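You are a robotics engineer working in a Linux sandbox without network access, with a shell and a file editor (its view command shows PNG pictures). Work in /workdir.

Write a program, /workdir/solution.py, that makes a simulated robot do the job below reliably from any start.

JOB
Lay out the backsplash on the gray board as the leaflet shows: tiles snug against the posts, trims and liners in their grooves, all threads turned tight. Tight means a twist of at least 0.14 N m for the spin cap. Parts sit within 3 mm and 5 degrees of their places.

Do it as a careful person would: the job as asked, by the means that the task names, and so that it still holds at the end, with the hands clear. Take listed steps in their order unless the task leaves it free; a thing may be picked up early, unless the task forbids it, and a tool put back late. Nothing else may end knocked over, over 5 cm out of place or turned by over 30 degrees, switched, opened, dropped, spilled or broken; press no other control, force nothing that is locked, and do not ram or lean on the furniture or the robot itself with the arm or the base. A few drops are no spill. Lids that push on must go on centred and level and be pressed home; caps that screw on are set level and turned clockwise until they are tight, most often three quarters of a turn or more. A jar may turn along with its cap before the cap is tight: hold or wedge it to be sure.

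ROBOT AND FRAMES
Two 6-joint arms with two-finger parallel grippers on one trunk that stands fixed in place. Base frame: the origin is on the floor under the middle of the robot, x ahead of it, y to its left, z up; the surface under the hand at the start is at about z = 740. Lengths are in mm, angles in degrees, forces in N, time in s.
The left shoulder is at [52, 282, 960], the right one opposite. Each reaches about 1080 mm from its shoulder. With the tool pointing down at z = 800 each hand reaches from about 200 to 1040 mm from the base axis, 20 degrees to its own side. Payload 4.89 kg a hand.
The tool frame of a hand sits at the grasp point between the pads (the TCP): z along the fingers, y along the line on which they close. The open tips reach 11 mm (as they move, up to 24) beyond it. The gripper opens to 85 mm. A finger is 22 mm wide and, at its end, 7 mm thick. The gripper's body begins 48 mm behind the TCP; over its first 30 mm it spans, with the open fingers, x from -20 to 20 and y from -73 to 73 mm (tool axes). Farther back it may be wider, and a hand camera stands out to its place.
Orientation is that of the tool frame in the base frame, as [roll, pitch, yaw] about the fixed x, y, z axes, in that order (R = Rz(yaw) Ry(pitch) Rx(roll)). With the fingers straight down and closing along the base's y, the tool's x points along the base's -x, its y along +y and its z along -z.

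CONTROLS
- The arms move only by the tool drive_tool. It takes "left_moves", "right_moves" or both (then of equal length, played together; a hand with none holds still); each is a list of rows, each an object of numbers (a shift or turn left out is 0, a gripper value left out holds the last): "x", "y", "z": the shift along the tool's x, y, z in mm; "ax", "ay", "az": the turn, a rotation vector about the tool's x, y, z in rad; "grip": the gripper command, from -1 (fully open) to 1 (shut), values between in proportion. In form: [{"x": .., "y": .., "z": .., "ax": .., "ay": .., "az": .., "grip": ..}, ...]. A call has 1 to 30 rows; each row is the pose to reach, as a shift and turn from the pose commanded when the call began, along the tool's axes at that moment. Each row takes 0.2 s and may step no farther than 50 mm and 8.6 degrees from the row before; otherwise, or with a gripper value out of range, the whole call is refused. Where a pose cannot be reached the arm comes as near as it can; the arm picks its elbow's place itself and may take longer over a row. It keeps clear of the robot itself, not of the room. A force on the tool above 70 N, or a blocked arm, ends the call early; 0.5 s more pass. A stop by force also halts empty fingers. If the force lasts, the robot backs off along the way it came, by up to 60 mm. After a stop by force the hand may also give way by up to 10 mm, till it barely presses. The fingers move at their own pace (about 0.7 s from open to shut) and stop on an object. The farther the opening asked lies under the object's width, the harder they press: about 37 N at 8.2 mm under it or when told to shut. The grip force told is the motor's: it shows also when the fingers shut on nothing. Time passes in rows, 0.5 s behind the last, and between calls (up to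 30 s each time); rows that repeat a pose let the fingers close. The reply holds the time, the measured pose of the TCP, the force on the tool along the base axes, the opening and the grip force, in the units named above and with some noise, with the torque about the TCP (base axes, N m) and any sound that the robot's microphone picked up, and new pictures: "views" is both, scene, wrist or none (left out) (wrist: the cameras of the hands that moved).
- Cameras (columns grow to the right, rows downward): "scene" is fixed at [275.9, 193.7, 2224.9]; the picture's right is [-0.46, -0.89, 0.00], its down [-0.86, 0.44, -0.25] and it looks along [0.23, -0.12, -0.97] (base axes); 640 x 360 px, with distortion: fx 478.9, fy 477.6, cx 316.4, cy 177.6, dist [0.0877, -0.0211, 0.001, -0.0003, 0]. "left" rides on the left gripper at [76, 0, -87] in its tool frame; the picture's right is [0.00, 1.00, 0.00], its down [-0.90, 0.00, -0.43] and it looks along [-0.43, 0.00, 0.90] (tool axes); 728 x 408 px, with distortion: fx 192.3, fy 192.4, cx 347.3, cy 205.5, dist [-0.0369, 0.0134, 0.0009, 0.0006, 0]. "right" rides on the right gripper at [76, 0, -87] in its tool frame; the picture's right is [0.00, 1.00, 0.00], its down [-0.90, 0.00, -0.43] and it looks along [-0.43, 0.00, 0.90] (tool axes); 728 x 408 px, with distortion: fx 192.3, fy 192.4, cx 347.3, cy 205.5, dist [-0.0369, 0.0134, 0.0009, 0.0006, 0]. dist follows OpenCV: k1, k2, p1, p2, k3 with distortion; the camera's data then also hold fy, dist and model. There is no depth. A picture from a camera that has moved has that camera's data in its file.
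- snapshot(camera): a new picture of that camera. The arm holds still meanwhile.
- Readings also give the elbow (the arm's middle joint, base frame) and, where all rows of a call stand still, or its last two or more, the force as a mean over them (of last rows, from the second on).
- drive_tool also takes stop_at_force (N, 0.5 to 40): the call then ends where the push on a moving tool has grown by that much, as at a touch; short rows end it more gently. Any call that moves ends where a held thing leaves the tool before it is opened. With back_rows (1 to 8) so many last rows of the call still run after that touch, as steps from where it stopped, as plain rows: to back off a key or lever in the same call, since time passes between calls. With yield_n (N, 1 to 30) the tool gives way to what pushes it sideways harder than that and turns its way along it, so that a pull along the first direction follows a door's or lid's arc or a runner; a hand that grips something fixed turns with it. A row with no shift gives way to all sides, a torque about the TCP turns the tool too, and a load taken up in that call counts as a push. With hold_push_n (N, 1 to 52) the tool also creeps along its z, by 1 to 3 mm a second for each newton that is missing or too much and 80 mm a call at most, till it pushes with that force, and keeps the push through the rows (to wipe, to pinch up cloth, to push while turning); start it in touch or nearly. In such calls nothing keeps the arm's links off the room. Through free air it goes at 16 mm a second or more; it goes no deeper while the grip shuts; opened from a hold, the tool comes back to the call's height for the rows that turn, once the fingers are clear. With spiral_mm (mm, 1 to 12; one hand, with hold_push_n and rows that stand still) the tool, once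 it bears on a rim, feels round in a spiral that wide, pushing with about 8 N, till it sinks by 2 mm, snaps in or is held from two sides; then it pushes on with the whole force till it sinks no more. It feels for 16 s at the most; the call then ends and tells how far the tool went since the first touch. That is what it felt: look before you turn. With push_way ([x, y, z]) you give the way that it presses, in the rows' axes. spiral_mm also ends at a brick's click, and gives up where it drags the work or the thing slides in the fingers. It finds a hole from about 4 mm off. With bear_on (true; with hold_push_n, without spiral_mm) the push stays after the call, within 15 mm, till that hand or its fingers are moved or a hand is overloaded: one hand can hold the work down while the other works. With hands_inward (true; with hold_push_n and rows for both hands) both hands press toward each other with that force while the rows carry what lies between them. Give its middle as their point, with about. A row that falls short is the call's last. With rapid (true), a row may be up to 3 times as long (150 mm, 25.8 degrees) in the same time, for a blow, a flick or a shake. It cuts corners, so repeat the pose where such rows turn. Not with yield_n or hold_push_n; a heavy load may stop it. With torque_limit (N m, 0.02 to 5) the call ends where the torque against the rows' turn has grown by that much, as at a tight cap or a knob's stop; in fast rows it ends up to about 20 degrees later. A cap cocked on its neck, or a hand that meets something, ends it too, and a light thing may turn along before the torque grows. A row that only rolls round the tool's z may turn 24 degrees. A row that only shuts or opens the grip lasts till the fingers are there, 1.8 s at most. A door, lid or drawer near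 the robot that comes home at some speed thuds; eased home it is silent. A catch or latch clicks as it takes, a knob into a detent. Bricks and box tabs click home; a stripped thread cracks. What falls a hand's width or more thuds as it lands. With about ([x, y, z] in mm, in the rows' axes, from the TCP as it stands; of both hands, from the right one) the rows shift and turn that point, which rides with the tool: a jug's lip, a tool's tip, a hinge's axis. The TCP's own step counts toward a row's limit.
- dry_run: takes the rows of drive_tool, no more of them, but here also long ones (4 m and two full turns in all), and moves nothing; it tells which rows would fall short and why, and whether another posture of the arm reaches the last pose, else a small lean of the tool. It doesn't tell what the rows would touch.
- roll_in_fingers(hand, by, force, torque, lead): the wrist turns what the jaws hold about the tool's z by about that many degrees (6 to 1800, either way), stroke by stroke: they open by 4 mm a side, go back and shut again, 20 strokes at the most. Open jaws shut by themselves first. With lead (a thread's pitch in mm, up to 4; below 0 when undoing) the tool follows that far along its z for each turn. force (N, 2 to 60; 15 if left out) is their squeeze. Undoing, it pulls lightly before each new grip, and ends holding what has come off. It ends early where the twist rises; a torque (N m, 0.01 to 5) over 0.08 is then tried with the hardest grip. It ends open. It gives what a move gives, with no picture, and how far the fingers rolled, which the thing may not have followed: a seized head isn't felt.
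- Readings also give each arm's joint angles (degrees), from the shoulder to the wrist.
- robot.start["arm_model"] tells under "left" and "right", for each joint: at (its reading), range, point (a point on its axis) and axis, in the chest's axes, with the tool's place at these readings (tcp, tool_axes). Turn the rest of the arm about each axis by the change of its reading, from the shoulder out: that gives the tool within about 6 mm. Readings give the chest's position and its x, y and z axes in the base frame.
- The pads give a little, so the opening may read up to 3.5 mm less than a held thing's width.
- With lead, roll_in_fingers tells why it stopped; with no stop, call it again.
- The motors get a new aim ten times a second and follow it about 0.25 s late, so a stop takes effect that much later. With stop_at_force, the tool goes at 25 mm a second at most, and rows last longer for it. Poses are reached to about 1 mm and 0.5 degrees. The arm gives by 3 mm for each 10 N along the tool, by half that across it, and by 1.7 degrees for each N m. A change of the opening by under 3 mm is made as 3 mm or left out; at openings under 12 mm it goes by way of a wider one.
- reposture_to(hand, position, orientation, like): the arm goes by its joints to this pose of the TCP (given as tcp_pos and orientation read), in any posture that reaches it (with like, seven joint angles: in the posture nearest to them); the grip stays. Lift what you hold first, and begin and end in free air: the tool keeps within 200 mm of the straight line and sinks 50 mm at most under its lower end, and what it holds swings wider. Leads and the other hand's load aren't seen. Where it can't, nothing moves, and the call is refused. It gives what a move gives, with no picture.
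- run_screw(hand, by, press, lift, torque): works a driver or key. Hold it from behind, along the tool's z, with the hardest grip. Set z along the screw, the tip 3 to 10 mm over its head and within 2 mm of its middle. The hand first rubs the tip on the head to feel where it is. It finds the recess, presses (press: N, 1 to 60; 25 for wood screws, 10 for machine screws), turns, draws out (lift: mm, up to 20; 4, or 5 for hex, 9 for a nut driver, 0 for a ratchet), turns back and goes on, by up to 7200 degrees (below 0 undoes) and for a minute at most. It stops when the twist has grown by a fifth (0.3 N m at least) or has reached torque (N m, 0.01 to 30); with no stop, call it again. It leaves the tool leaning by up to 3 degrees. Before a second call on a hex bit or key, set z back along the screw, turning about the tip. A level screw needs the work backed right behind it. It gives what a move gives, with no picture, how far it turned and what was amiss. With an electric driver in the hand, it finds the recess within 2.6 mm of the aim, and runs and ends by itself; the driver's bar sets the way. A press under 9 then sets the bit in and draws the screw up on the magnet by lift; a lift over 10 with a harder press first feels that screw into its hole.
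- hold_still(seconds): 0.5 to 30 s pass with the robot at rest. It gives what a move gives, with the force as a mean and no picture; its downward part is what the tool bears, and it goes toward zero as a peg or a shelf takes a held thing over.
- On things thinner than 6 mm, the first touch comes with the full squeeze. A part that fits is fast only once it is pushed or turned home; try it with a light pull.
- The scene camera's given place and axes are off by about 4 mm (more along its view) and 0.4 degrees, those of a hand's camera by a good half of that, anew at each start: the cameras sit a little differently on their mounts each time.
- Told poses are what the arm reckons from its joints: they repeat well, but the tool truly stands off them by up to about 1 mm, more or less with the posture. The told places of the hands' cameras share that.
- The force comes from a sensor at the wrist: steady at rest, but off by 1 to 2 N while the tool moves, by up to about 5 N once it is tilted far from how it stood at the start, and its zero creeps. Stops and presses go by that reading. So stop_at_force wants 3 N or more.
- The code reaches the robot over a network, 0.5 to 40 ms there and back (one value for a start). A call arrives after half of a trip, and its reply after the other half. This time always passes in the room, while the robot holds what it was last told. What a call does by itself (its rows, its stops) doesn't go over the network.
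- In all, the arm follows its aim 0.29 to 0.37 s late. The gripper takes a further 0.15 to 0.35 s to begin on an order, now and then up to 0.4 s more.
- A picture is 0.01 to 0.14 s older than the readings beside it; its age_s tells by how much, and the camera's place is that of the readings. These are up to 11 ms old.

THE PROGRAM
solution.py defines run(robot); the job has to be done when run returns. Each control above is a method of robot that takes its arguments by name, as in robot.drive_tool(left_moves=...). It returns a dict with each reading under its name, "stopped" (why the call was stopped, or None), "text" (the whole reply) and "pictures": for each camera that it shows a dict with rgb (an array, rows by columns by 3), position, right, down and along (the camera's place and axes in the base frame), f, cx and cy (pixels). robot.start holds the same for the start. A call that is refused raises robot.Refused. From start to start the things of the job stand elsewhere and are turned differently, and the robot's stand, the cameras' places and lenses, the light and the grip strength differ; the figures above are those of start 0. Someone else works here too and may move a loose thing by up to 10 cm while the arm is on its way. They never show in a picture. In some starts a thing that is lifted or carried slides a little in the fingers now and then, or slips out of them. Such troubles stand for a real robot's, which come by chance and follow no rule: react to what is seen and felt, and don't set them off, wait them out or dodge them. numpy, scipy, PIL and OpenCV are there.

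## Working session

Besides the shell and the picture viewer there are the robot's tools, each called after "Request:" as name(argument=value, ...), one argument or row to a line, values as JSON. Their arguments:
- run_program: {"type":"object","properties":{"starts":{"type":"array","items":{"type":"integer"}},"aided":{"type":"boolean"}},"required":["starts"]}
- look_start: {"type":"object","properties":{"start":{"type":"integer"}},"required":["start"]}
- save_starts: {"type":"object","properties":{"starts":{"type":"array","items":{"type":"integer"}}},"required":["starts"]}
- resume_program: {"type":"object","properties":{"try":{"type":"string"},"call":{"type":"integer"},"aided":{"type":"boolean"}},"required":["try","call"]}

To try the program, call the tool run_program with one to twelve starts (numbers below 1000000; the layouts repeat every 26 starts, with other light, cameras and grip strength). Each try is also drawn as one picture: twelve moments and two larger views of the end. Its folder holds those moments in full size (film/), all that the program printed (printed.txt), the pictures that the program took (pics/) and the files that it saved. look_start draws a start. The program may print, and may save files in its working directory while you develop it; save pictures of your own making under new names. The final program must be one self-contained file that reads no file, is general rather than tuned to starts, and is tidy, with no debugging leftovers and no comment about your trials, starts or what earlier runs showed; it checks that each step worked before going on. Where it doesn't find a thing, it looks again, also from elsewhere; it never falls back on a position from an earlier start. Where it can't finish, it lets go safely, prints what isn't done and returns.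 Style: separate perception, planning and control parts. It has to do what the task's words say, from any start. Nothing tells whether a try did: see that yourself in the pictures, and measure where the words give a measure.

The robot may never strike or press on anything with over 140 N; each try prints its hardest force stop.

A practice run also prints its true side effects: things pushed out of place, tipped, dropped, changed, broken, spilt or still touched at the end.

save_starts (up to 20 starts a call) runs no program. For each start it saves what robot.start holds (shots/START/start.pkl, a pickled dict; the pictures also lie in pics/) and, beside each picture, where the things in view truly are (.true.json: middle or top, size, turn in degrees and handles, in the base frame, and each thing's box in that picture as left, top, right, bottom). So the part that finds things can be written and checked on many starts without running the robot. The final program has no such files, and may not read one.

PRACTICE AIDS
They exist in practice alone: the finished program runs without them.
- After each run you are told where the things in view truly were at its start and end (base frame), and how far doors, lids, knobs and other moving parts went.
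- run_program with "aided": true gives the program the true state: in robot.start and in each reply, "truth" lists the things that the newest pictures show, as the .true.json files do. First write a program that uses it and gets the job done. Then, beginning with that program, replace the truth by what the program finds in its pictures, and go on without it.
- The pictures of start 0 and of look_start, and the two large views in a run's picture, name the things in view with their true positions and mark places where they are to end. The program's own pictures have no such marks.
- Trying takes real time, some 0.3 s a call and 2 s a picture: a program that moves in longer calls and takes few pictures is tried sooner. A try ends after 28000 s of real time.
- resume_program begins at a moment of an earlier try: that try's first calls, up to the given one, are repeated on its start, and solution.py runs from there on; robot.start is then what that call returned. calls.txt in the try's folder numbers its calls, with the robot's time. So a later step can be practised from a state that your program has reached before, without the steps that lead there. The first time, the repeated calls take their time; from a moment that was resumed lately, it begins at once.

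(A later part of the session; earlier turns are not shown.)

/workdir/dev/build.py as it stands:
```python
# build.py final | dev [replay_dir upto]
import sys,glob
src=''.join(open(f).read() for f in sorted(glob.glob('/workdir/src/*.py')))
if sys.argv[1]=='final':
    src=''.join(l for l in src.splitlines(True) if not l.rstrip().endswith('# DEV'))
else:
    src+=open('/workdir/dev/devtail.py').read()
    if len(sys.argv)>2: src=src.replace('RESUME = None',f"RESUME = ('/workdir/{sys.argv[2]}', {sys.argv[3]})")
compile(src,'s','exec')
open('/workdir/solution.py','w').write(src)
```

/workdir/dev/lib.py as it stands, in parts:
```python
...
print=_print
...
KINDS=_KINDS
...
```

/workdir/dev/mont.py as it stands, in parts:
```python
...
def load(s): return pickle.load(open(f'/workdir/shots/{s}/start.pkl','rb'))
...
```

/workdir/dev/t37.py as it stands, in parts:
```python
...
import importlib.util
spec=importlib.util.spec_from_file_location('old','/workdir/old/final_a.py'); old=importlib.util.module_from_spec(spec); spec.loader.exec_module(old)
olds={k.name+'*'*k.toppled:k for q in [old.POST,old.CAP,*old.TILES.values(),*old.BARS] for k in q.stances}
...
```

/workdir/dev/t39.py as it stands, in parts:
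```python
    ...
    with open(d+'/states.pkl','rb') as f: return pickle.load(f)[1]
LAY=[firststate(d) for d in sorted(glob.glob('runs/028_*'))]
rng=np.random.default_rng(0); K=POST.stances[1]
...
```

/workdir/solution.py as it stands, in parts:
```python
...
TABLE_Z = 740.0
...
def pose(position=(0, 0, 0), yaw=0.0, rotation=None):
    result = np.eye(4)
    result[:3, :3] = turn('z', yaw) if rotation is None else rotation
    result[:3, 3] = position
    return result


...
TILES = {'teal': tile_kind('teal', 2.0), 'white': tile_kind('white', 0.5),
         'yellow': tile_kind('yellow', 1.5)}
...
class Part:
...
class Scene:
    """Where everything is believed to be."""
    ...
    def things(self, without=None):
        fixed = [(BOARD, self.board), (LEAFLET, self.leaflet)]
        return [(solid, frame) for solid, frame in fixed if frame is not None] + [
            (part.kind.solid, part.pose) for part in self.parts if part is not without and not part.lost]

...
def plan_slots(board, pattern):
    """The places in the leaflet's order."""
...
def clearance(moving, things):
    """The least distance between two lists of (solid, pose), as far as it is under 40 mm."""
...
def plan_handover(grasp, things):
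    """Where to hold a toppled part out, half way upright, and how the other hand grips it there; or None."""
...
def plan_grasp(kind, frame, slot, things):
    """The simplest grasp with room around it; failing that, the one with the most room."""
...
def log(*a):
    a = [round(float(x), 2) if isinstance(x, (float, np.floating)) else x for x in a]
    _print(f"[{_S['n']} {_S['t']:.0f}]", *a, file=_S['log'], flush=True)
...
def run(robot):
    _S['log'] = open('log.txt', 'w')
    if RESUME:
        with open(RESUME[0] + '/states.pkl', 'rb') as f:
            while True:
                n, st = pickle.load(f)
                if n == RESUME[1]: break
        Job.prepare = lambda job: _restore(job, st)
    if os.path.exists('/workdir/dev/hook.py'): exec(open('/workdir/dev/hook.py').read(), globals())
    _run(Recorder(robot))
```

```bash
cd /workdir && ls dev/hook.py && for s in 79 2 9; do echo "--- $s"; grep -v "align\|fit_held\|calibrated\|touch \|confirm\|held \[" runs/031_start$s/log.txt | sed 's/np.float64//g; s/array//g' | cut -c1-170; done
```

```text
dev/hook.py
--- 79
[43 71] pattern ['teal', 'white', 'white', 'yellow', 'white', 'yellow', 'teal', 'teal'] 19 parts
[48 107] take post left [647.3  417.66 740.  ] 102 gap 30 height 21.07 lean 40 T[ 0.7  0.3 -0.5] y0.4 t0
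[50 111] gripped 7.6 [-0.32 -0.43  0.28 -0.01 -0.1  -0.13] [-0.2 -0.3  1.5]
[58 123] TOPPLE [498.07  32.82 759.95]
[62 131] take post left [754.83 436.39 740.  ] 92 gap 30 height 21.07 lean 40 T[ 1.2  0.6 -0.5] y-0.0 t0
[64 134] gripped 7.6 [-0.22 -0.57 -0.59  0.2  -0.1  -0.11] [-0.6 -0.2  1.3]
[72 149] TOPPLE [692.89 -28.38 772.59]
[77 160] take post left [871.7  441.24 740.  ] 18 gap 30 height 21.07 lean 40 T[ 1.3  0.8 -0.5] y-0.3 t0
[79 164] gripped 7.6 [-0.73 -0.71 -0.29  0.01 -0.    0.02] [-0.9 -0.4  1.7]
[87 176] TOPPLE [498.65 410.37 759.8 ]
[87 176] == left post
[90 184] review post [692.81 -29.43] 0.2 0.64
[90 184]    then [692.76 -25.23] 0.2
[90 184] !! left post: the post is not where it was
[92 187] == left post
[98 196] review post [497.77  32.62] 0.08 0.49
[98 196]    then [497.02  35.84] 0.08
[98 196] traced post TOPPLED (112, ([682.41,  -9.81, 751.56]), 1, (0.9)) T[ 0.9  1.6 -6.4] y90.0 t112
[102 231] == left post
[105 239] review post [497.77  32.62] 0.13 0.76
[105 239]    then [498.33  34.82] 0.13
[108 243] take post left [682.35  -9.25 752.  ] 112 gap 56.0 height 8.0 lean 0 T[ 0.7  1.2 -6.4] y89.6 t112
[112 250] gripped 34.0 [-0.08  0.32  0.13  0.2   0.1  -0.04] [ 0.1 -0.8  0. ]
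[119 268] take post right [449.48  22.81 826.86] -90 gap 30 height 19.0 lean 55 T[ 70.6  29.  -88.9] y24.3 t111
[122 273] gripped 7.6 [-0.23  0.11 -0.52 -0.   -0.3  -0.34] [-1.3 -1.1  3.6]
[136 297] lowered [ 0.18  0.01 -0.67  0.3  -0.   -0.28] [-0.5  0.7  0.3] [-0.1  -0.09  0.  ]
[139 301] == left post
[142 310] review post [497.77  32.62] 0.06 0.25
[142 310]    then [498.23  31.74] 0.06
[145 314] take post left [644.73  93.49 752.  ] 1 gap 30 height 17.0 lean 0 T[ 1.3 -0.5  0.5] y0.2 t0
[150 321] gripped 7.6 [-0.44  0.44 -0.02  0.1   0.1  -0.11] [-0.2 -0.9  0.2]
[156 327] lowered [-0.07  0.27  0.14 -0.2  -0.11  0.08] [-0.1 -0.6  0.5] [ 0.09 -0.02  0.03]
[160 331] inspect 0.96 [-0.4  -0.09 -0.15 -0.02 -0.74 -0.12] T[ 2.   0.1 -0.1] y0.1 t0
[160 331] == middle post
[166 340] traced post TOPPLED (24, ([515.48,  42.1 , 738.87]), 2, (0.95)) T[ 4.3  0.6 -6.4] y-90.1 t111
[166 340] == middle post
[169 375] review post [498.56 409.36] 0.17 0.76
[169 375]    then [505.87 417.42] 0.33
[174 382] review post [505.87 417.42] 0.34 0.97
[174 382]    then [502.88 425.98] 0.45
[179 388] review post [502.88 425.98] 0.28 0.82
[179 388]    then [502.84 426.43] 0.28
[179 388] !! middle post: the post is not where it was
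[181 391] == middle post
[187 399] traced post TOPPLED (76, ([502.53, 429.79, 739.43]), 1, (0.96)) T[ 2.5  1.9 -6.4] y90.3 t111
[187 399] == middle post
[192 434] take post left [502.62 429.99 740.  ] 76 gap 56.0 height 8.0 lean 0 T[ 2.4  2.  -6.4] y90.6 t111
[195 439] gripped 34.0 [ 0.33  0.12 -0.27 -0.2   0.1   0.29] [-0.3 -1.2  1. ]
[202 457] take post right [450.4   22.   827.14] -89 gap 30 height 19.0 lean 55 T[ 69.7  29.9 -89.2] y24.5 t111
[205 462] gripped 7.6 [-0.4   0.39  0.2   0.15 -0.1  -0.17] [-1.1 -0.5  3.2]
[212 477] lowered [-0.76 -0.69 -4.85  0.1  -0.2   0.32] [-0.2  0.6  0.3] [-0.09 -0.02  0.01]
[215 481] == middle post
[220 486] take post right [647.38 -10.51 752.  ] 105 gap 30 height 17.0 lean 0 T[0.6 0.5 0.5] y-0.5 t0
[226 494] gripped 7.6 [ 0.13 -0.34 -0.24 -0.1  -0.   -0.  ] [-0.3  0.5  0. ]
[235 503] lowered [-0.51  0.13 -2.71  0.2   0.09  0.14] [-0.6  0.4  0.4] [-0.09 -0.07  0.02]
[238 509] rubbed 1.0 [ 0.49 -0.17  0.09  0.   -0.01 -0.16] [0.2 0.5 0.1] [-0.14 -0.02 -0.01]
[242 513] inspect 0.88 [-0.05 -0.36 -0.01  0.1  -0.1   0.08] T[ 1.4  0.4 -0.2] y-0.1 t0
[242 513] == right post
[249 527] take post left [515.58  42.39 740.  ] 24 gap 56.0 height 8.0 lean 0 T[ 4.4  0.6 -6.4] y-89.7 t111
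[253 534] gripped 34.0 [-0.83 -0.34 -0.27 -0.2   0.1   0.37] [-0.5 -0.5  0.2]
[260 552] take post right [449.5   22.22 827.64] -90 gap 30 height 19.0 lean 55 T[ 70.5  29.6 -89.7] y23.8 t111
[263 556] gripped 7.6 [-0.64  0.13 -0.03 -0.07 -0.2  -0.3 ] [-1.8 -0.6  3.2]
[272 575] lowered [-0.1   0.52  0.72  0.2   0.1  -0.28] [0.1 0.6 0.4] [-0.09 -0.03  0.02]
[275 578] == right post
[280 583] take post right [ 644.42 -112.25  752.  ] 1 gap 30 height 17.0 lean 0 T[0.6 0.3 0.5] y-0.4 t0
[284 589] gripped 7.6 [-0.15  0.19 -0.44  0.4  -0.2  -0.37] [0.  0.5 0. ]
[292 597] lowered [-0.31  0.13 -0.16 -0.1   0.49  0.12] [-0.5  0.4  0.3] [-0.1  -0.1   0.01]
[296 601] inspect 0.88 [-0.1  -0.26  0.02 -0.03 -0.07 -0.03] T[ 1.4  0.3 -0.2] y-0.0 t0
[296 601] == front tile 1 (teal)
[296 601] !! Giving up: end of practice
[299 608] !! Not done: front tile 1 (teal), front tile 2 (white), front tile 3 (white), front tile 4 (yellow), back tile 1 (white), back tile 2 (yellow), back tile 3 (tea
--- 2
[43 68] pattern ['teal', 'white', 'white', 'yellow', 'white', 'yellow', 'teal', 'teal'] 19 parts
[48 102] take post left [651.75 521.9  740.  ] 30 gap 30 height 21.07 lean 40 T[-0.7  0.1 -0.5] y0.1 t0
[50 106] gripped 0.0 [ 0.16 -0.52  0.51  0.1  -0.1   0.24] [ 0.1 -0.9  2. ]
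[52 108] !! set-up: the fingers missed the post
[59 118] take post left [799.3  571.74 740.  ] 4 gap 30 height 21.07 lean 40 T[-1.3  0.3 -0.5] y-0.6 t0
[62 122] gripped 7.6 [ 0.76  0.27  0.01  0.46  0.2  -0.17] [ 0.3 -0.9  2.7]
[69 134] TOPPLE [696.66 183.17 773.16]
[74 146] take post left [898.92 458.77 740.  ] 62 gap 30 height 21.07 lean 40 T[-0.9  0.2 -0.5] y-0.5 t0
[80 153] gripped 7.6 [ 0.11 -0.15 -0.44  0.06 -0.2   0.4 ] [-0.1 -0.3  3.3]
[89 171] TOPPLE [525.86 215.28 760.66]
[89 171] == left post
[92 178] review post [696.43 182.58] 0.14 0.7
[92 178]    then [697.34 179.42] 0.14
[92 178] !! left post: the post is not where it was
[94 181] == left post
[100 189] review post [651.75 521.9 ] 0.0 0.0
[100 189]    then [600.34 497.15] 0.86
[100 189] review post [526.57 215.54] 0.08 0.54
[100 189]    then [527.19 216.51] 0.08
[100 189] traced post TOPPLED (-88, ([697.07, 160.61, 752.19]), 1, (0.91)) T[-1.  -1.4 -6.4] y90.6 t111
[104 223] == left post
[106 228] review post [526.57 215.54] 0.04 0.3
[106 228]    then [527.3 216.2] 0.04
[109 231] take post left [696.99 160.22 752.  ] -88 gap 56.0 height 8.0 lean 0 T[-1.  -1.2 -6.4] y90.0 t111
[115 240] gripped 34.0 [ 0.19 -0.02  0.61 -0.   -0.    0.04] [-0.6 -0.6  1. ]
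[121 254] take post right [449.61  23.32 828.64] -90 gap 30 height 19.0 lean 55 T[ 83.4 222.6 -90.7] y-14.7 t111
[124 258] gripped 7.6 [-0.05 -0.45  0.08  0.26 -0.   -0.18] [ 4.1 -1.6  1.5]
[137 279] lowered [ 0.5  -0.35 -1.38  0.2  -0.1   0.01] [ 0.  -1.2  0. ] [0.15 0.02 0.  ]
[140 282] == left post
[146 294] take post left [694.02 142.47 752.  ] 0 gap 30 height 17.0 lean 0 T[-0.   0.5  0.5] y-0.2 t0
[149 299] gripped 7.6 [-0.56 -0.33 -0.44  0.1   0.1  -0.2 ] [-0.3 -0.4  0.4]
[154 304] lowered [-0.16  0.13  0.17  0.1   0.28 -0.09] [-1.  -0.5  1.1] [ 0.07 -0.13 -0.01]
[158 308] inspect 0.88 [ 0.13  0.06  0.01 -0.02 -0.    0.04] T[-1.   0.6 -0.6] y0.9 t0
[158 308] == middle post
[160 310] review post [526.57 215.54] 0.21 0.78
[160 310]    then [535.8 222. ] 0.34
[165 316] review post [535.8 222. ] 0.17 0.79
[165 316]    then [537.12 220.02] 0.17
[165 316] !! middle post: the post is not where it was
[167 319] == middle post
[173 326] traced post TOPPLED (74, ([533.57, 234.47, 739.61]), 2, (0.91)) T[-0.6  2.2 -6.4] y-179.9 t111
[173 326] == middle post
[178 360] take post left [533.11 234.6  740.  ] 74 gap 56.0 height 8.0 lean 0 T[-0.1  2.4 -6.4] y-179.2 t111
[181 365] gripped 34.0 [-0.4   0.22  0.21 -0.1  -0.1   0.06] [ 0.  -0.2  0.4]
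[188 383] take post right [450.    22.25 827.34] -90 gap 30 height 19.0 lean 56 T[ 83.  223.7 -89.3] y-15.2 t111
[191 387] gripped 7.6 [-0.23 -0.41 -0.06  0.28  0.1  -0.12] [ 6.1 -1.5  1.5]
[199 403] lowered [-0.06 -0.05  1.78 -0.   -0.2  -0.09] [-0.1 -0.7  2.6] [ 0.08 -0.02  0.  ]
[202 407] == middle post
[208 419] take post left [696.24  39.89 752.  ] -1 gap 30 height 17.0 lean 0 T[-1.2  0.1  0.5] y-0.3 t0
[211 424] gripped 7.6 [-0.04 -0.02  0.05  0.1  -0.   -0.13] [-0.6 -0.9  0.1]
[220 432] lowered [ 0.05 -0.36 -2.53 -0.1  -0.01  0.04] [-0.5 -0.3 -0.4] [ 0.09 -0.05 -0.01]
[223 438] rubbed 1.0 [-0.05  0.04  0.37  0.2   0.49 -0.06] [-0.5 -0.4  0.8] [ 0.11 -0.05 -0.01]
[227 441] inspect 0.87 [ 0.04 -0.09  0.01 -0.    0.01 -0.03] T[-0.9  0.8 -0.6] y0.0 t0
[227 441] == right post
[232 448] take post left [600.   498.08 740.  ] 118 gap 30 height 17.0 lean 0 T[-1.  -0.1 -0.5] y-0.1 t0
[235 452] gripped 7.6 [ 1.08  0.32 -0.45  0.    0.1  -0.09] [-0.4 -0.5  0.3]
[246 467] lowered [-0.23 -0.77 -0.35 -0.2   0.    0.13] [-0.3 -0.5  0.8] [ 0.09 -0.04 -0.01]
[249 471] == right post
[255 483] take post right [696.33 -64.78 752.  ] 90 gap 30 height 17.0 lean 0 T[-1.3  0.8  0.5] y0.1 t0
[258 488] gripped 7.6 [ 0.12  0.13  0.   -0.   -0.    0.37] [ 0.  -0.4  0.2]
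[267 496] lowered [-0.84  0.7  -2.32  0.02 -0.   -0.16] [-0.1 -0.9 -0.6] [0.12 0.   0.  ]
[270 502] rubbed 1.0 [ 0.45 -0.71  0.08 -0.38 -0.2  -0.06] [ 1.2 -0.8 -0.7] [0.16 0.01 0.01]
[274 505] inspect 0.88 [-0.2  -0.23 -0.11  0.2  -0.43  0.1 ] T[-0.6  1.  -0.4] y-0.1 t0
[274 505] == front tile 1 (teal)
[274 505] !! Giving up: end of practice
[277 512] !! Not done: front tile 1 (teal), front tile 2 (white), front tile 3 (white), front tile 4 (yellow), back tile 1 (white), back tile 2 (yellow), back tile 3 (tea
--- 9
[43 71] pattern ['teal', 'white', 'white', 'yellow', 'white', 'yellow', 'teal', 'teal'] 19 parts
[48 104] take post left [662.26 460.82 740.  ] -16 gap 30 height 21.07 lean 40 T[-0.3 -0.8 -0.5] y-0.1 t0
[50 108] gripped 7.6 [ 0.2  -0.67  0.1  -0.1   0.1   0.12] [-0.2  0.6 -1.3]
[57 120] TOPPLE [611.09 412.97 760.62]
[61 126] take post left [800.38 462.23 740.  ] 18 gap 30 height 21.07 lean 40 T[ 0.6 -0.2 -0.5] y-0.8 t0
[65 132] gripped 7.6 [-0.28 -0.01  0.51  0.09  0.3  -0.24] [-0.1 -0.1 -1.2]
[73 146] TOPPLE [750.67 108.   770.55]
[77 155] take post left [902.13 450.84 740.  ] 65 gap 30 height 21.07 lean 40 T[ 0.9 -0.8 -0.5] y0.6 t0
[79 158] gripped 7.6 [0.36 0.1  0.1  0.21 0.1  0.25] [ 0.   1.3 -1.3]
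[87 172] TOPPLE [514.33  18.7  760.58]
[87 172] == left post
[89 175] review post [750.13 108.48] 0.15 0.61
[89 175]    then [755.49 112.02] 0.15
[89 175] !! left post: the post is not where it was
[91 178] == left post
[97 187] review post [611.34 412.59] 0.03 0.6
[97 187]    then [612.07 415.54] 0.03
[97 187] review post [514.4   18.13] 0.13 0.89
[97 187]    then [511.64   8.83] 0.13
[97 187] traced post TOPPLED (96, ([748.23, 130.7 , 751.73]), 1, (0.92)) T[ 0.8  1.2 -6.4] y179.9 t111
[101 222] == left post
[103 226] review post [514.4   18.13] 0.07 0.85
[103 226]    then [511.95   9.57] 0.07
[106 230] take post left [748.26 130.59 752.  ] 96 gap 56.0 height 8.0 lean 0 T[ 0.7  1.4 -6.4] y-180.0 t111
[109 235] gripped 34.0 [ 0.26 -0.18  0.33  0.1   0.1   0.12] [-0.4 -0.1  0.9]
[116 254] take post right [450.11  22.2  827.45] -90 gap 30 height 19.0 lean 56 T[ 74.9 -16.3 -89.4] y-154.1 t111
[119 259] gripped 7.6 [-0.24 -0.37 -0.07 -0.04 -0.2   0.1 ] [-4.8 -2.4  5.9]
[130 280] lowered [ 0.51 -0.21 -2.53  0.    0.1  -0.25] [0.1 0.6 1.4] [-0.05 -0.03  0.02]
[133 284] == left post
[136 293] review post [611.34 412.59] 0.05 0.71
[136 293]    then [612.51 415.76] 0.05
[139 297] take post left [692.89 143.32 752.  ] 0 gap 30 height 17.0 lean 0 T[ 0.1 -0.3  0.5] y-0.0 t0
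[142 302] gripped 7.6 [-0.32 -0.07  0.07 -0.1   0.    0.43] [-0.2  0.5  0.9]
[151 312] lowered [ 0.7   0.06 -2.88  0.01 -0.02 -0.1 ] [ 0.6 -0.1  0.9] [ 0.03 -0.07 -0.02]
[154 317] rubbed 1.0 [-0.3  -0.24 -0.08 -0.29  0.08 -0.  ] [-0.3 -0.1  1. ] [ 0.01 -0.08  0.  ]
[158 322] inspect 0.88 [ 0.07 -0.29  0.18  0.37  0.01  0.2 ] T[ 0.2 -0.3 -0.5] y0.9 t0
[158 322] == middle post
[160 324] review post [514.4   18.13] 0.26 0.79
[160 324]    then [523.08  11.32] 0.37
[163 328] take post left [523.33   7.58 740.  ] 43 gap 30 height 17.0 lean 0 T[  1.7 -10.6  -8.5] y-17.2 t111
[168 335] !! middle post: the fingers met something beside the post
[171 338] == middle post
[177 346] traced post TOPPLED (-64, ([522.97,  -0.5 , 739.61]), 2, (0.96)) T[ 1.8 -2.1 -6.4] y-179.1 t111
[177 346] == middle post
[182 384] take post left [523.56  -0.85 740.  ] -64 gap 56.0 height 8.0 lean 0 T[ 1.4 -2.2 -6.4] y-179.6 t111
[185 389] gripped 34.0 [ 0.42 -0.34  0.02 -0.    0.    0.32] [ 0.3 -0.2  1. ]
[191 403] take post right [450.99  22.66 827.86] -90 gap 30 height 19.0 lean 56 T[ 74.  -16.7 -89.8] y-154.2 t111
[194 408] gripped 7.6 [-0.33 -0.27 -0.06  0.01 -0.4   0.4 ] [-3.8 -2.5  6.1]
[203 426] lowered [ 0.11 -0.01 -1.62  0.1  -0.3  -0.15] [0.3 0.7 1.3] [-0.06  0.04  0.01]
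[206 430] == middle post
[212 442] take post left [693.3   40.39 752.  ] 0 gap 30 height 17.0 lean 0 T[ 0.7 -0.4  0.5] y0.5 t0
[218 450] gripped 7.6 [ 0.64  0.26  0.17 -0.1  -0.3  -0.05] [ 0.5 -0.4  0.6]
[223 456] lowered [-0.23 -0.01 -0.01  0.   -0.28 -0.26] [-0.8  0.   1.7] [-0.02 -0.12  0.02]
[227 460] inspect 0.99 [-0.46 -0.21  0.03 -0.04 -1.    0.08] T[ 1.2 -0.5 -0.3] y-0.0 t0
[227 460] == right post
[229 463] review post [611.34 412.59] 0.15 0.76
[229 463]    then [627.83 418.16] 0.49
[232 467] take post left [627.57 419.1  740.  ] 22 gap 30 height 17.0 lean 0 T[ 6.4  1.9 -8.5] y-0.6 t111
[236 473] !! right post: the fingers met something beside the post
[239 476] == right post
[245 485] traced post TOPPLED (21, ([630.92, 420.15, 739.63]), 1, (0.97)) T[ 2.8  0.7 -6.4] y-89.6 t111
[245 485] == right post
[250 521] take post left [631.25 420.46 740.  ] 21 gap 56.0 height 8.0 lean 0 T[ 2.8  0.5 -6.4] y-89.1 t111
[253 527] gripped 34.0 [ 0.27 -0.38 -0.19 -0.    0.1  -0.27] [0.2 0.  1.4]
[259 543] take post right [448.58  23.47 826.83] -90 gap 30 height 19.0 lean 55 T[281.5  25.4 -71.8] y90.8 t0
[262 548] gripped 7.6 [ 0.22 -0.37  0.04  0.04 -0.4  -0.23] [-4.5 -2.4  6.5]
[275 570] lowered [-0.55  0.59 -2.02  0.3   0.3  -0.25] [0.5 0.2 1.7] [0.   0.03 0.01]
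[278 574] == right post
[283 578] take post right [693.9  -61.92 752.  ] 91 gap 30 height 17.0 lean 0 T[ 0.1 -1.1  0.5] y0.3 t0
[286 584] gripped 7.6 [ 0.45  0.45 -0.75 -0.2  -0.   -0.12] [0.4 0.6 0.7]
[295 594] lowered [-0.44  0.13 -0.21  0.21  0.1   0.15] [0.5 0.4 2.2] [-0.03  0.03  0.  ]
[299 598] inspect 0.96 [-0.16 -0.13  0.26 -0.12 -0.41  0.1 ] T[ 0.8 -0.6 -0.6] y-0.0 t0
[299 598] == front tile 1 (teal)
[299 598] !! Giving up: end of practice
[302 604] !! Not done: front tile 1 (teal), front tile 2 (white), front tile 3 (white), front tile 4 (yellow), back tile 1 (white), back tile 2 (yellow), back tile 3 (tea
```

```bash
cd /workdir && mv dev/hook.py dev/hook_lying_posts.py && cd dev && cat > t40.py <<'E'
from lib import *
import os, importlib.util
os.chdir('/workdir')
spec=importlib.util.spec_from_file_location('old','/workdir/old/final_a.py'); old=importlib.util.module_from_spec(spec); spec.loader.exec_module(old)
olds={k.name+'*'*k.toppled:k for q in [old.POST,old.CAP,*old.TILES.values(),*old.BARS] for k in q.stances}
def firststate(d):
    with open(d+'/states.pkl','rb') as f: return pickle.load(f)[1]
LAY=[firststate(d) for d in sorted(glob.glob('runs/028_*'))]
rng=np.random.default_rng(0); same=diff=none=0
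for i in range(60):
    st=LAY[i%len(LAY)]
    sc=Scene(); sc.board,sc.leaflet=st['board'],st['leaflet']
    slots=plan_slots(sc.board,st['pattern']); oslots=old.plan_slots(sc.board,st['pattern'])
    j=[14,16,17][i%3]; K=slots[j].kind.stances[1]; O=olds[K.name+'*']
    while True:
        f=pose((rng.uniform(480,950),rng.uniform(-480,480),TABLE_Z),rng.uniform(0,360))
        if clearance([(K.solid,f)],sc.things())>5: break
    g=plan_grasp(K,f,slots[j],sc.things()); h=g and plan_handover(g,sc.things())
    og=old.plan_grasp(O,f,oslots[j],sc.things()); oh=og and old.plan_handover(og,sc.things())
    if g is None and og is None: none+=1
    elif g and og and abs(g.held-og.held).max()<1e-6 and abs(h[0]-oh[0]).max()<1e-6 and abs(h[1].held-oh[1].held).max()<1e-6: same+=1
    else: diff+=1; print(K.name,f[:3,3],g and h[0][:3,3],og and oh[0][:3,3])
print('same',same,'different',diff,'none in both',none)
# standing parts: same grasps as before
same=diff=0
for st in LAY[:6]:
    sc=Scene(); sc.board,sc.leaflet=st['board'],st['leaflet']; sc.parts=[Part(KINDS[k],f) for k,f,_,_ in st['parts']]
    slots=plan_slots(sc.board,st['pattern']); oslots=old.plan_slots(sc.board,st['pattern'])
    for p in sc.parts:
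        j=[s.kind for s in slots].index(p.kind)
        g=plan_grasp(p.kind,p.pose,slots[j],sc.things(p)); og=old.plan_grasp(olds[p.kind.name],p.pose,oslots[j],sc.things(p))
        ok=(g is None and og is None) or (g and og and abs(g.held-og.held).max()<1e-6)
        same+=bool(ok); diff+=not ok
print('standing: same',same,'different',diff)
E
python3 t40.py; cd .. && python3 dev/build.py final && python3 dev/lint.py; diff old/final_a.py solution.py | head -220
```

```text
same 60 different 0 none in both 0
standing: same 114 different 0
7a8
> import copy
112a114,119
>     def moved(self, frame):
>         other = copy.copy(self)
>         other.corners, other.normals = apply(frame, self.corners), self.normals @ frame[:3, :3].T
>         other.offsets = (other.normals @ other.corners.T).max(1)
>         return other
> 
158,159c165,166
<     def __init__(self, name, colour, prisms, grip_width, pinch_heights, period, skin=None):
<         self.name, self.colour = name, colour
---
>     def __init__(self, name, colour, prisms, grip_width, pinch_heights, period, glaze=None):
>         self.name, self.colour, self.glaze = name, colour, glaze
167,168c174,176
<         self.solid = Solid(prisms, spacing)
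<         self.skin = Solid(skin, spacing) if skin else self.solid    # what shows the colour
---
>         self.solid = self.skin = Solid(prisms, spacing)    # the skin is what shows the colour
>         if glaze:
>             self.skin = Solid([Prism(corners[:, :2], self.height - glaze, self.height)], spacing)
169a178
>         self.righting = np.eye(4)                     # the frame that it has when it stands, in this one
174a184,194
>     def may_topple(self, rotation, pinch_heights, period):
>         """Adds how the part lies after this turn, as a kind of its own."""
>         corners = self.solid.corners @ rotation.T
>         low, high = corners.min(0), corners.max(0)
>         righting = pose(-np.r_[(low + high)[:2] / 2, low[2]], rotation=rotation)
>         lying = Kind(self.name, self.colour, [prism.moved(righting) for prism in self.solid.prisms],
>                      high[1] - low[1], pinch_heights, period, self.glaze)
>         lying.standing, lying.stances, lying.righting = self, self.stances, righting
>         self.stances.append(lying)
>         return self
> 
177,198c197,204
<     outline = rectangle(100, 50, radius=5)
<     return Kind(f'{colour} tile', colour, [Prism(outline, 0, TILE_THICKNESS)], 50, (2, 6), 180,
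<                 skin=[Prism(outline, TILE_THICKNESS - glaze, TILE_THICKNESS)])
< 
< 
< def bar_kind(name, colour, length, section):
<     """A bar that stands. Toppled, with its top toward y, it is a kind of its own."""
<     def stance(outline, pinch_heights):
<         width, height = np.ptp(outline, axis=0)
<         top = [Prism(rectangle(length, width), height - 0.5, height)] if colour == 'brass' else None
<         return Kind(name, colour, [Prism(outline, -length / 2, length / 2, along='x')], width, pinch_heights, 180, top)
< 
<     standing = stance(section, (4, 14, 17))
<     toppled = stance([(z - standing.height / 2, standing.width / 2 - y) for y, z in section], (2, 5))
<     toppled.standing, toppled.stances = standing, standing.stances
<     standing.stances.append(toppled)
<     return standing
< 
< 
< def as_standing(kind, frame):
<     """The pose of a toppled bar, given in the frame that it has when it stands."""
<     return frame @ pose((0, -kind.width / 2, kind.height / 2), rotation=turn('x', -90))
---
>     body = Prism(rectangle(100, 50, radius=5), 0, TILE_THICKNESS)
>     return Kind(f'{colour} tile', colour, [body], 50, (2, 6), 180, glaze)
> 
> 
> def bar_kind(name, colour, length, section, glaze=None):
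>     body = Prism(section, -length / 2, length / 2, along='x')
>     standing = Kind(name, colour, [body], np.ptp(section, axis=0)[0], (4, 14, 17), 180, glaze)
>     return standing.may_topple(turn('x', -90), (2, 5), 180)
203a210
> POST.may_topple(turn('y', 111), (8, 14), 360)    # onto an edge of its foot and the tip of its stem
208,209c215,216
< LONG_TRIM = bar_kind('long trim', 'brass', 409, rectangle(12, 24) + [0, 12])
< SHORT_TRIM = bar_kind('short trim', 'brass', 103, rectangle(12, 24) + [0, 12])
---
> LONG_TRIM = bar_kind('long trim', 'brass', 409, rectangle(12, 24) + [0, 12], 0.5)
> SHORT_TRIM = bar_kind('short trim', 'brass', 103, rectangle(12, 24) + [0, 12], 0.5)
727c734
<     A toppled bar is fitted with its top to either side. If the pictures cannot tell which is right,
---
>     If the pictures cannot tell to which side the top of a toppled part lies,
734c741
<                    for yaw in ((0, 180) if stance.toppled else likely_yaws(kind))]
---
>                    for yaw in ((0, 180) if stance.toppled and kind in BARS else likely_yaws(stance))]
740c747
<         if stance.toppled and (fit.pose[:2, 3] - area[0]) @ fit.pose[:2, 1] < 0:
---
>         if stance.toppled and (fit.pose[:2, 3] - area[0]) @ (fit.pose @ stance.righting)[:2, 2] < 0:
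1094c1101
<         offsets, rolls = [20, -20], [-6, 0, 6]
---
>         offsets, yaws, rolls = [-16] if kind.standing is POST else [20, -20], [0, 180], [-6, 0, 6]
1103c1110
<                         + 2 * (yaw % kind.period != 0) + abs(roll) / 60 + span / 100
---
>                         + 2 * (yaw % 90 != 0) + abs(roll) / 60 + span / 100
1110c1117
<     """Where to hold a toppled bar out, aslant, and how the other hand grips it there by its sides; or None."""
---
>     """Where to hold a toppled part out, half way upright, and how the other hand grips it there; or None."""
1111a1119,1123
>     top = kind.righting[:3, 2]
>     half_way = Rotation.from_rotvec(unit(np.cross(top, UP)) * np.arccos(top[2]) / 2).as_matrix()
>     facing = 90 * HANDS[taker] - np.degrees(np.arctan2(top[1], top[0]))
>     holds = ([(19, yaw, 0) for yaw in (0, 180, 90, 270)] if kind.standing is POST else
>              [(7, yaw, offset) for offset in (25, -25) for yaw in (0, 180)])
1113,1114c1125,1126
<         frame = pose((x, 0, TABLE_Z + height), 90 - 90 * HANDS[taker] + yaw) @ pose(rotation=turn('x', 45))
<         tool, standing = frame @ inverse(grasp.held), as_standing(kind, frame)
---
>         frame = pose((x, 0, TABLE_Z + height), facing + yaw) @ pose(rotation=half_way)
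>         tool, standing = frame @ inverse(grasp.held), frame @ kind.righting
1118,1120c1130,1132
<         for offset, its_yaw in itertools.product((25, -25), (0, 180)):
<             onward = Grasp(taker, kind.standing, 7, its_yaw, offset)
<             if reaches(taker, onward.tool(standing), wrist_turn=120) and onward.room(standing, things + giver) > 4:
---
>         for onward in (Grasp(taker, kind.standing, *hold) for hold in holds):
>             if (reaches(taker, onward.tool(standing), wrist_turn=120) and onward.room(standing, things + giver) > 4
>                     and over_table(hand_solids(onward.tool(standing), onward.gap)) > 35):
1192c1204
<     """A free spot on the table, near the held part, from which it can go straight to its place."""
---
>     """A free spot on the table, near the held part, from which it can go on toward its place."""
1204c1216
<                 reaches(grasp.hand, grasp.tool(frame), EASY_SPAN - 15) and grasp.serves(slot)
---
>                 reaches(grasp.hand, grasp.tool(frame), EASY_SPAN - 15) and (kind.toppled or grasp.serves(slot))
1576c1588
<         """Passes a toppled bar to the other hand, which can hold it upright. Returns that hand's grasp."""
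---
>         """Passes a toppled part to the other hand, which can hold it upright. Returns that hand's grasp."""
1583c1595
<         standing = as_standing(part.kind, part.pose)
---
>         standing = part.pose @ part.kind.righting
1654a1667,1673
>     def let_go(self, hand):
>         """The last resort: lowers the load where it is, until it touches, and opens the fingers."""
>         part = hand.load
>         hand.feel(shifted(hand.aim, (TABLE_Z - 5 - part.pose[2, 3]) * UP), stride=4)
>         hand.release(hand.gap + 10)
>         part.lost = True
> 
1824a1844,1846
>                 if hand.load:
>                     self.let_go(hand)
>             with contextlib.suppress(Setback):
1852,1853c1874
<                     hand.feel(shifted(hand.aim, -150 * UP), stride=4)
<                     hand.release(hand.gap + 10)
---
>                     self.let_go(hand)
```

```bash
cd /workdir && cp solution.py old/final_b.py && md5sum solution.py && grep -c "DEV\|truth\|log(\|open(" solution.py
```

```text
e93656061183b48a1e710c1f89a71c80  solution.py
2
```

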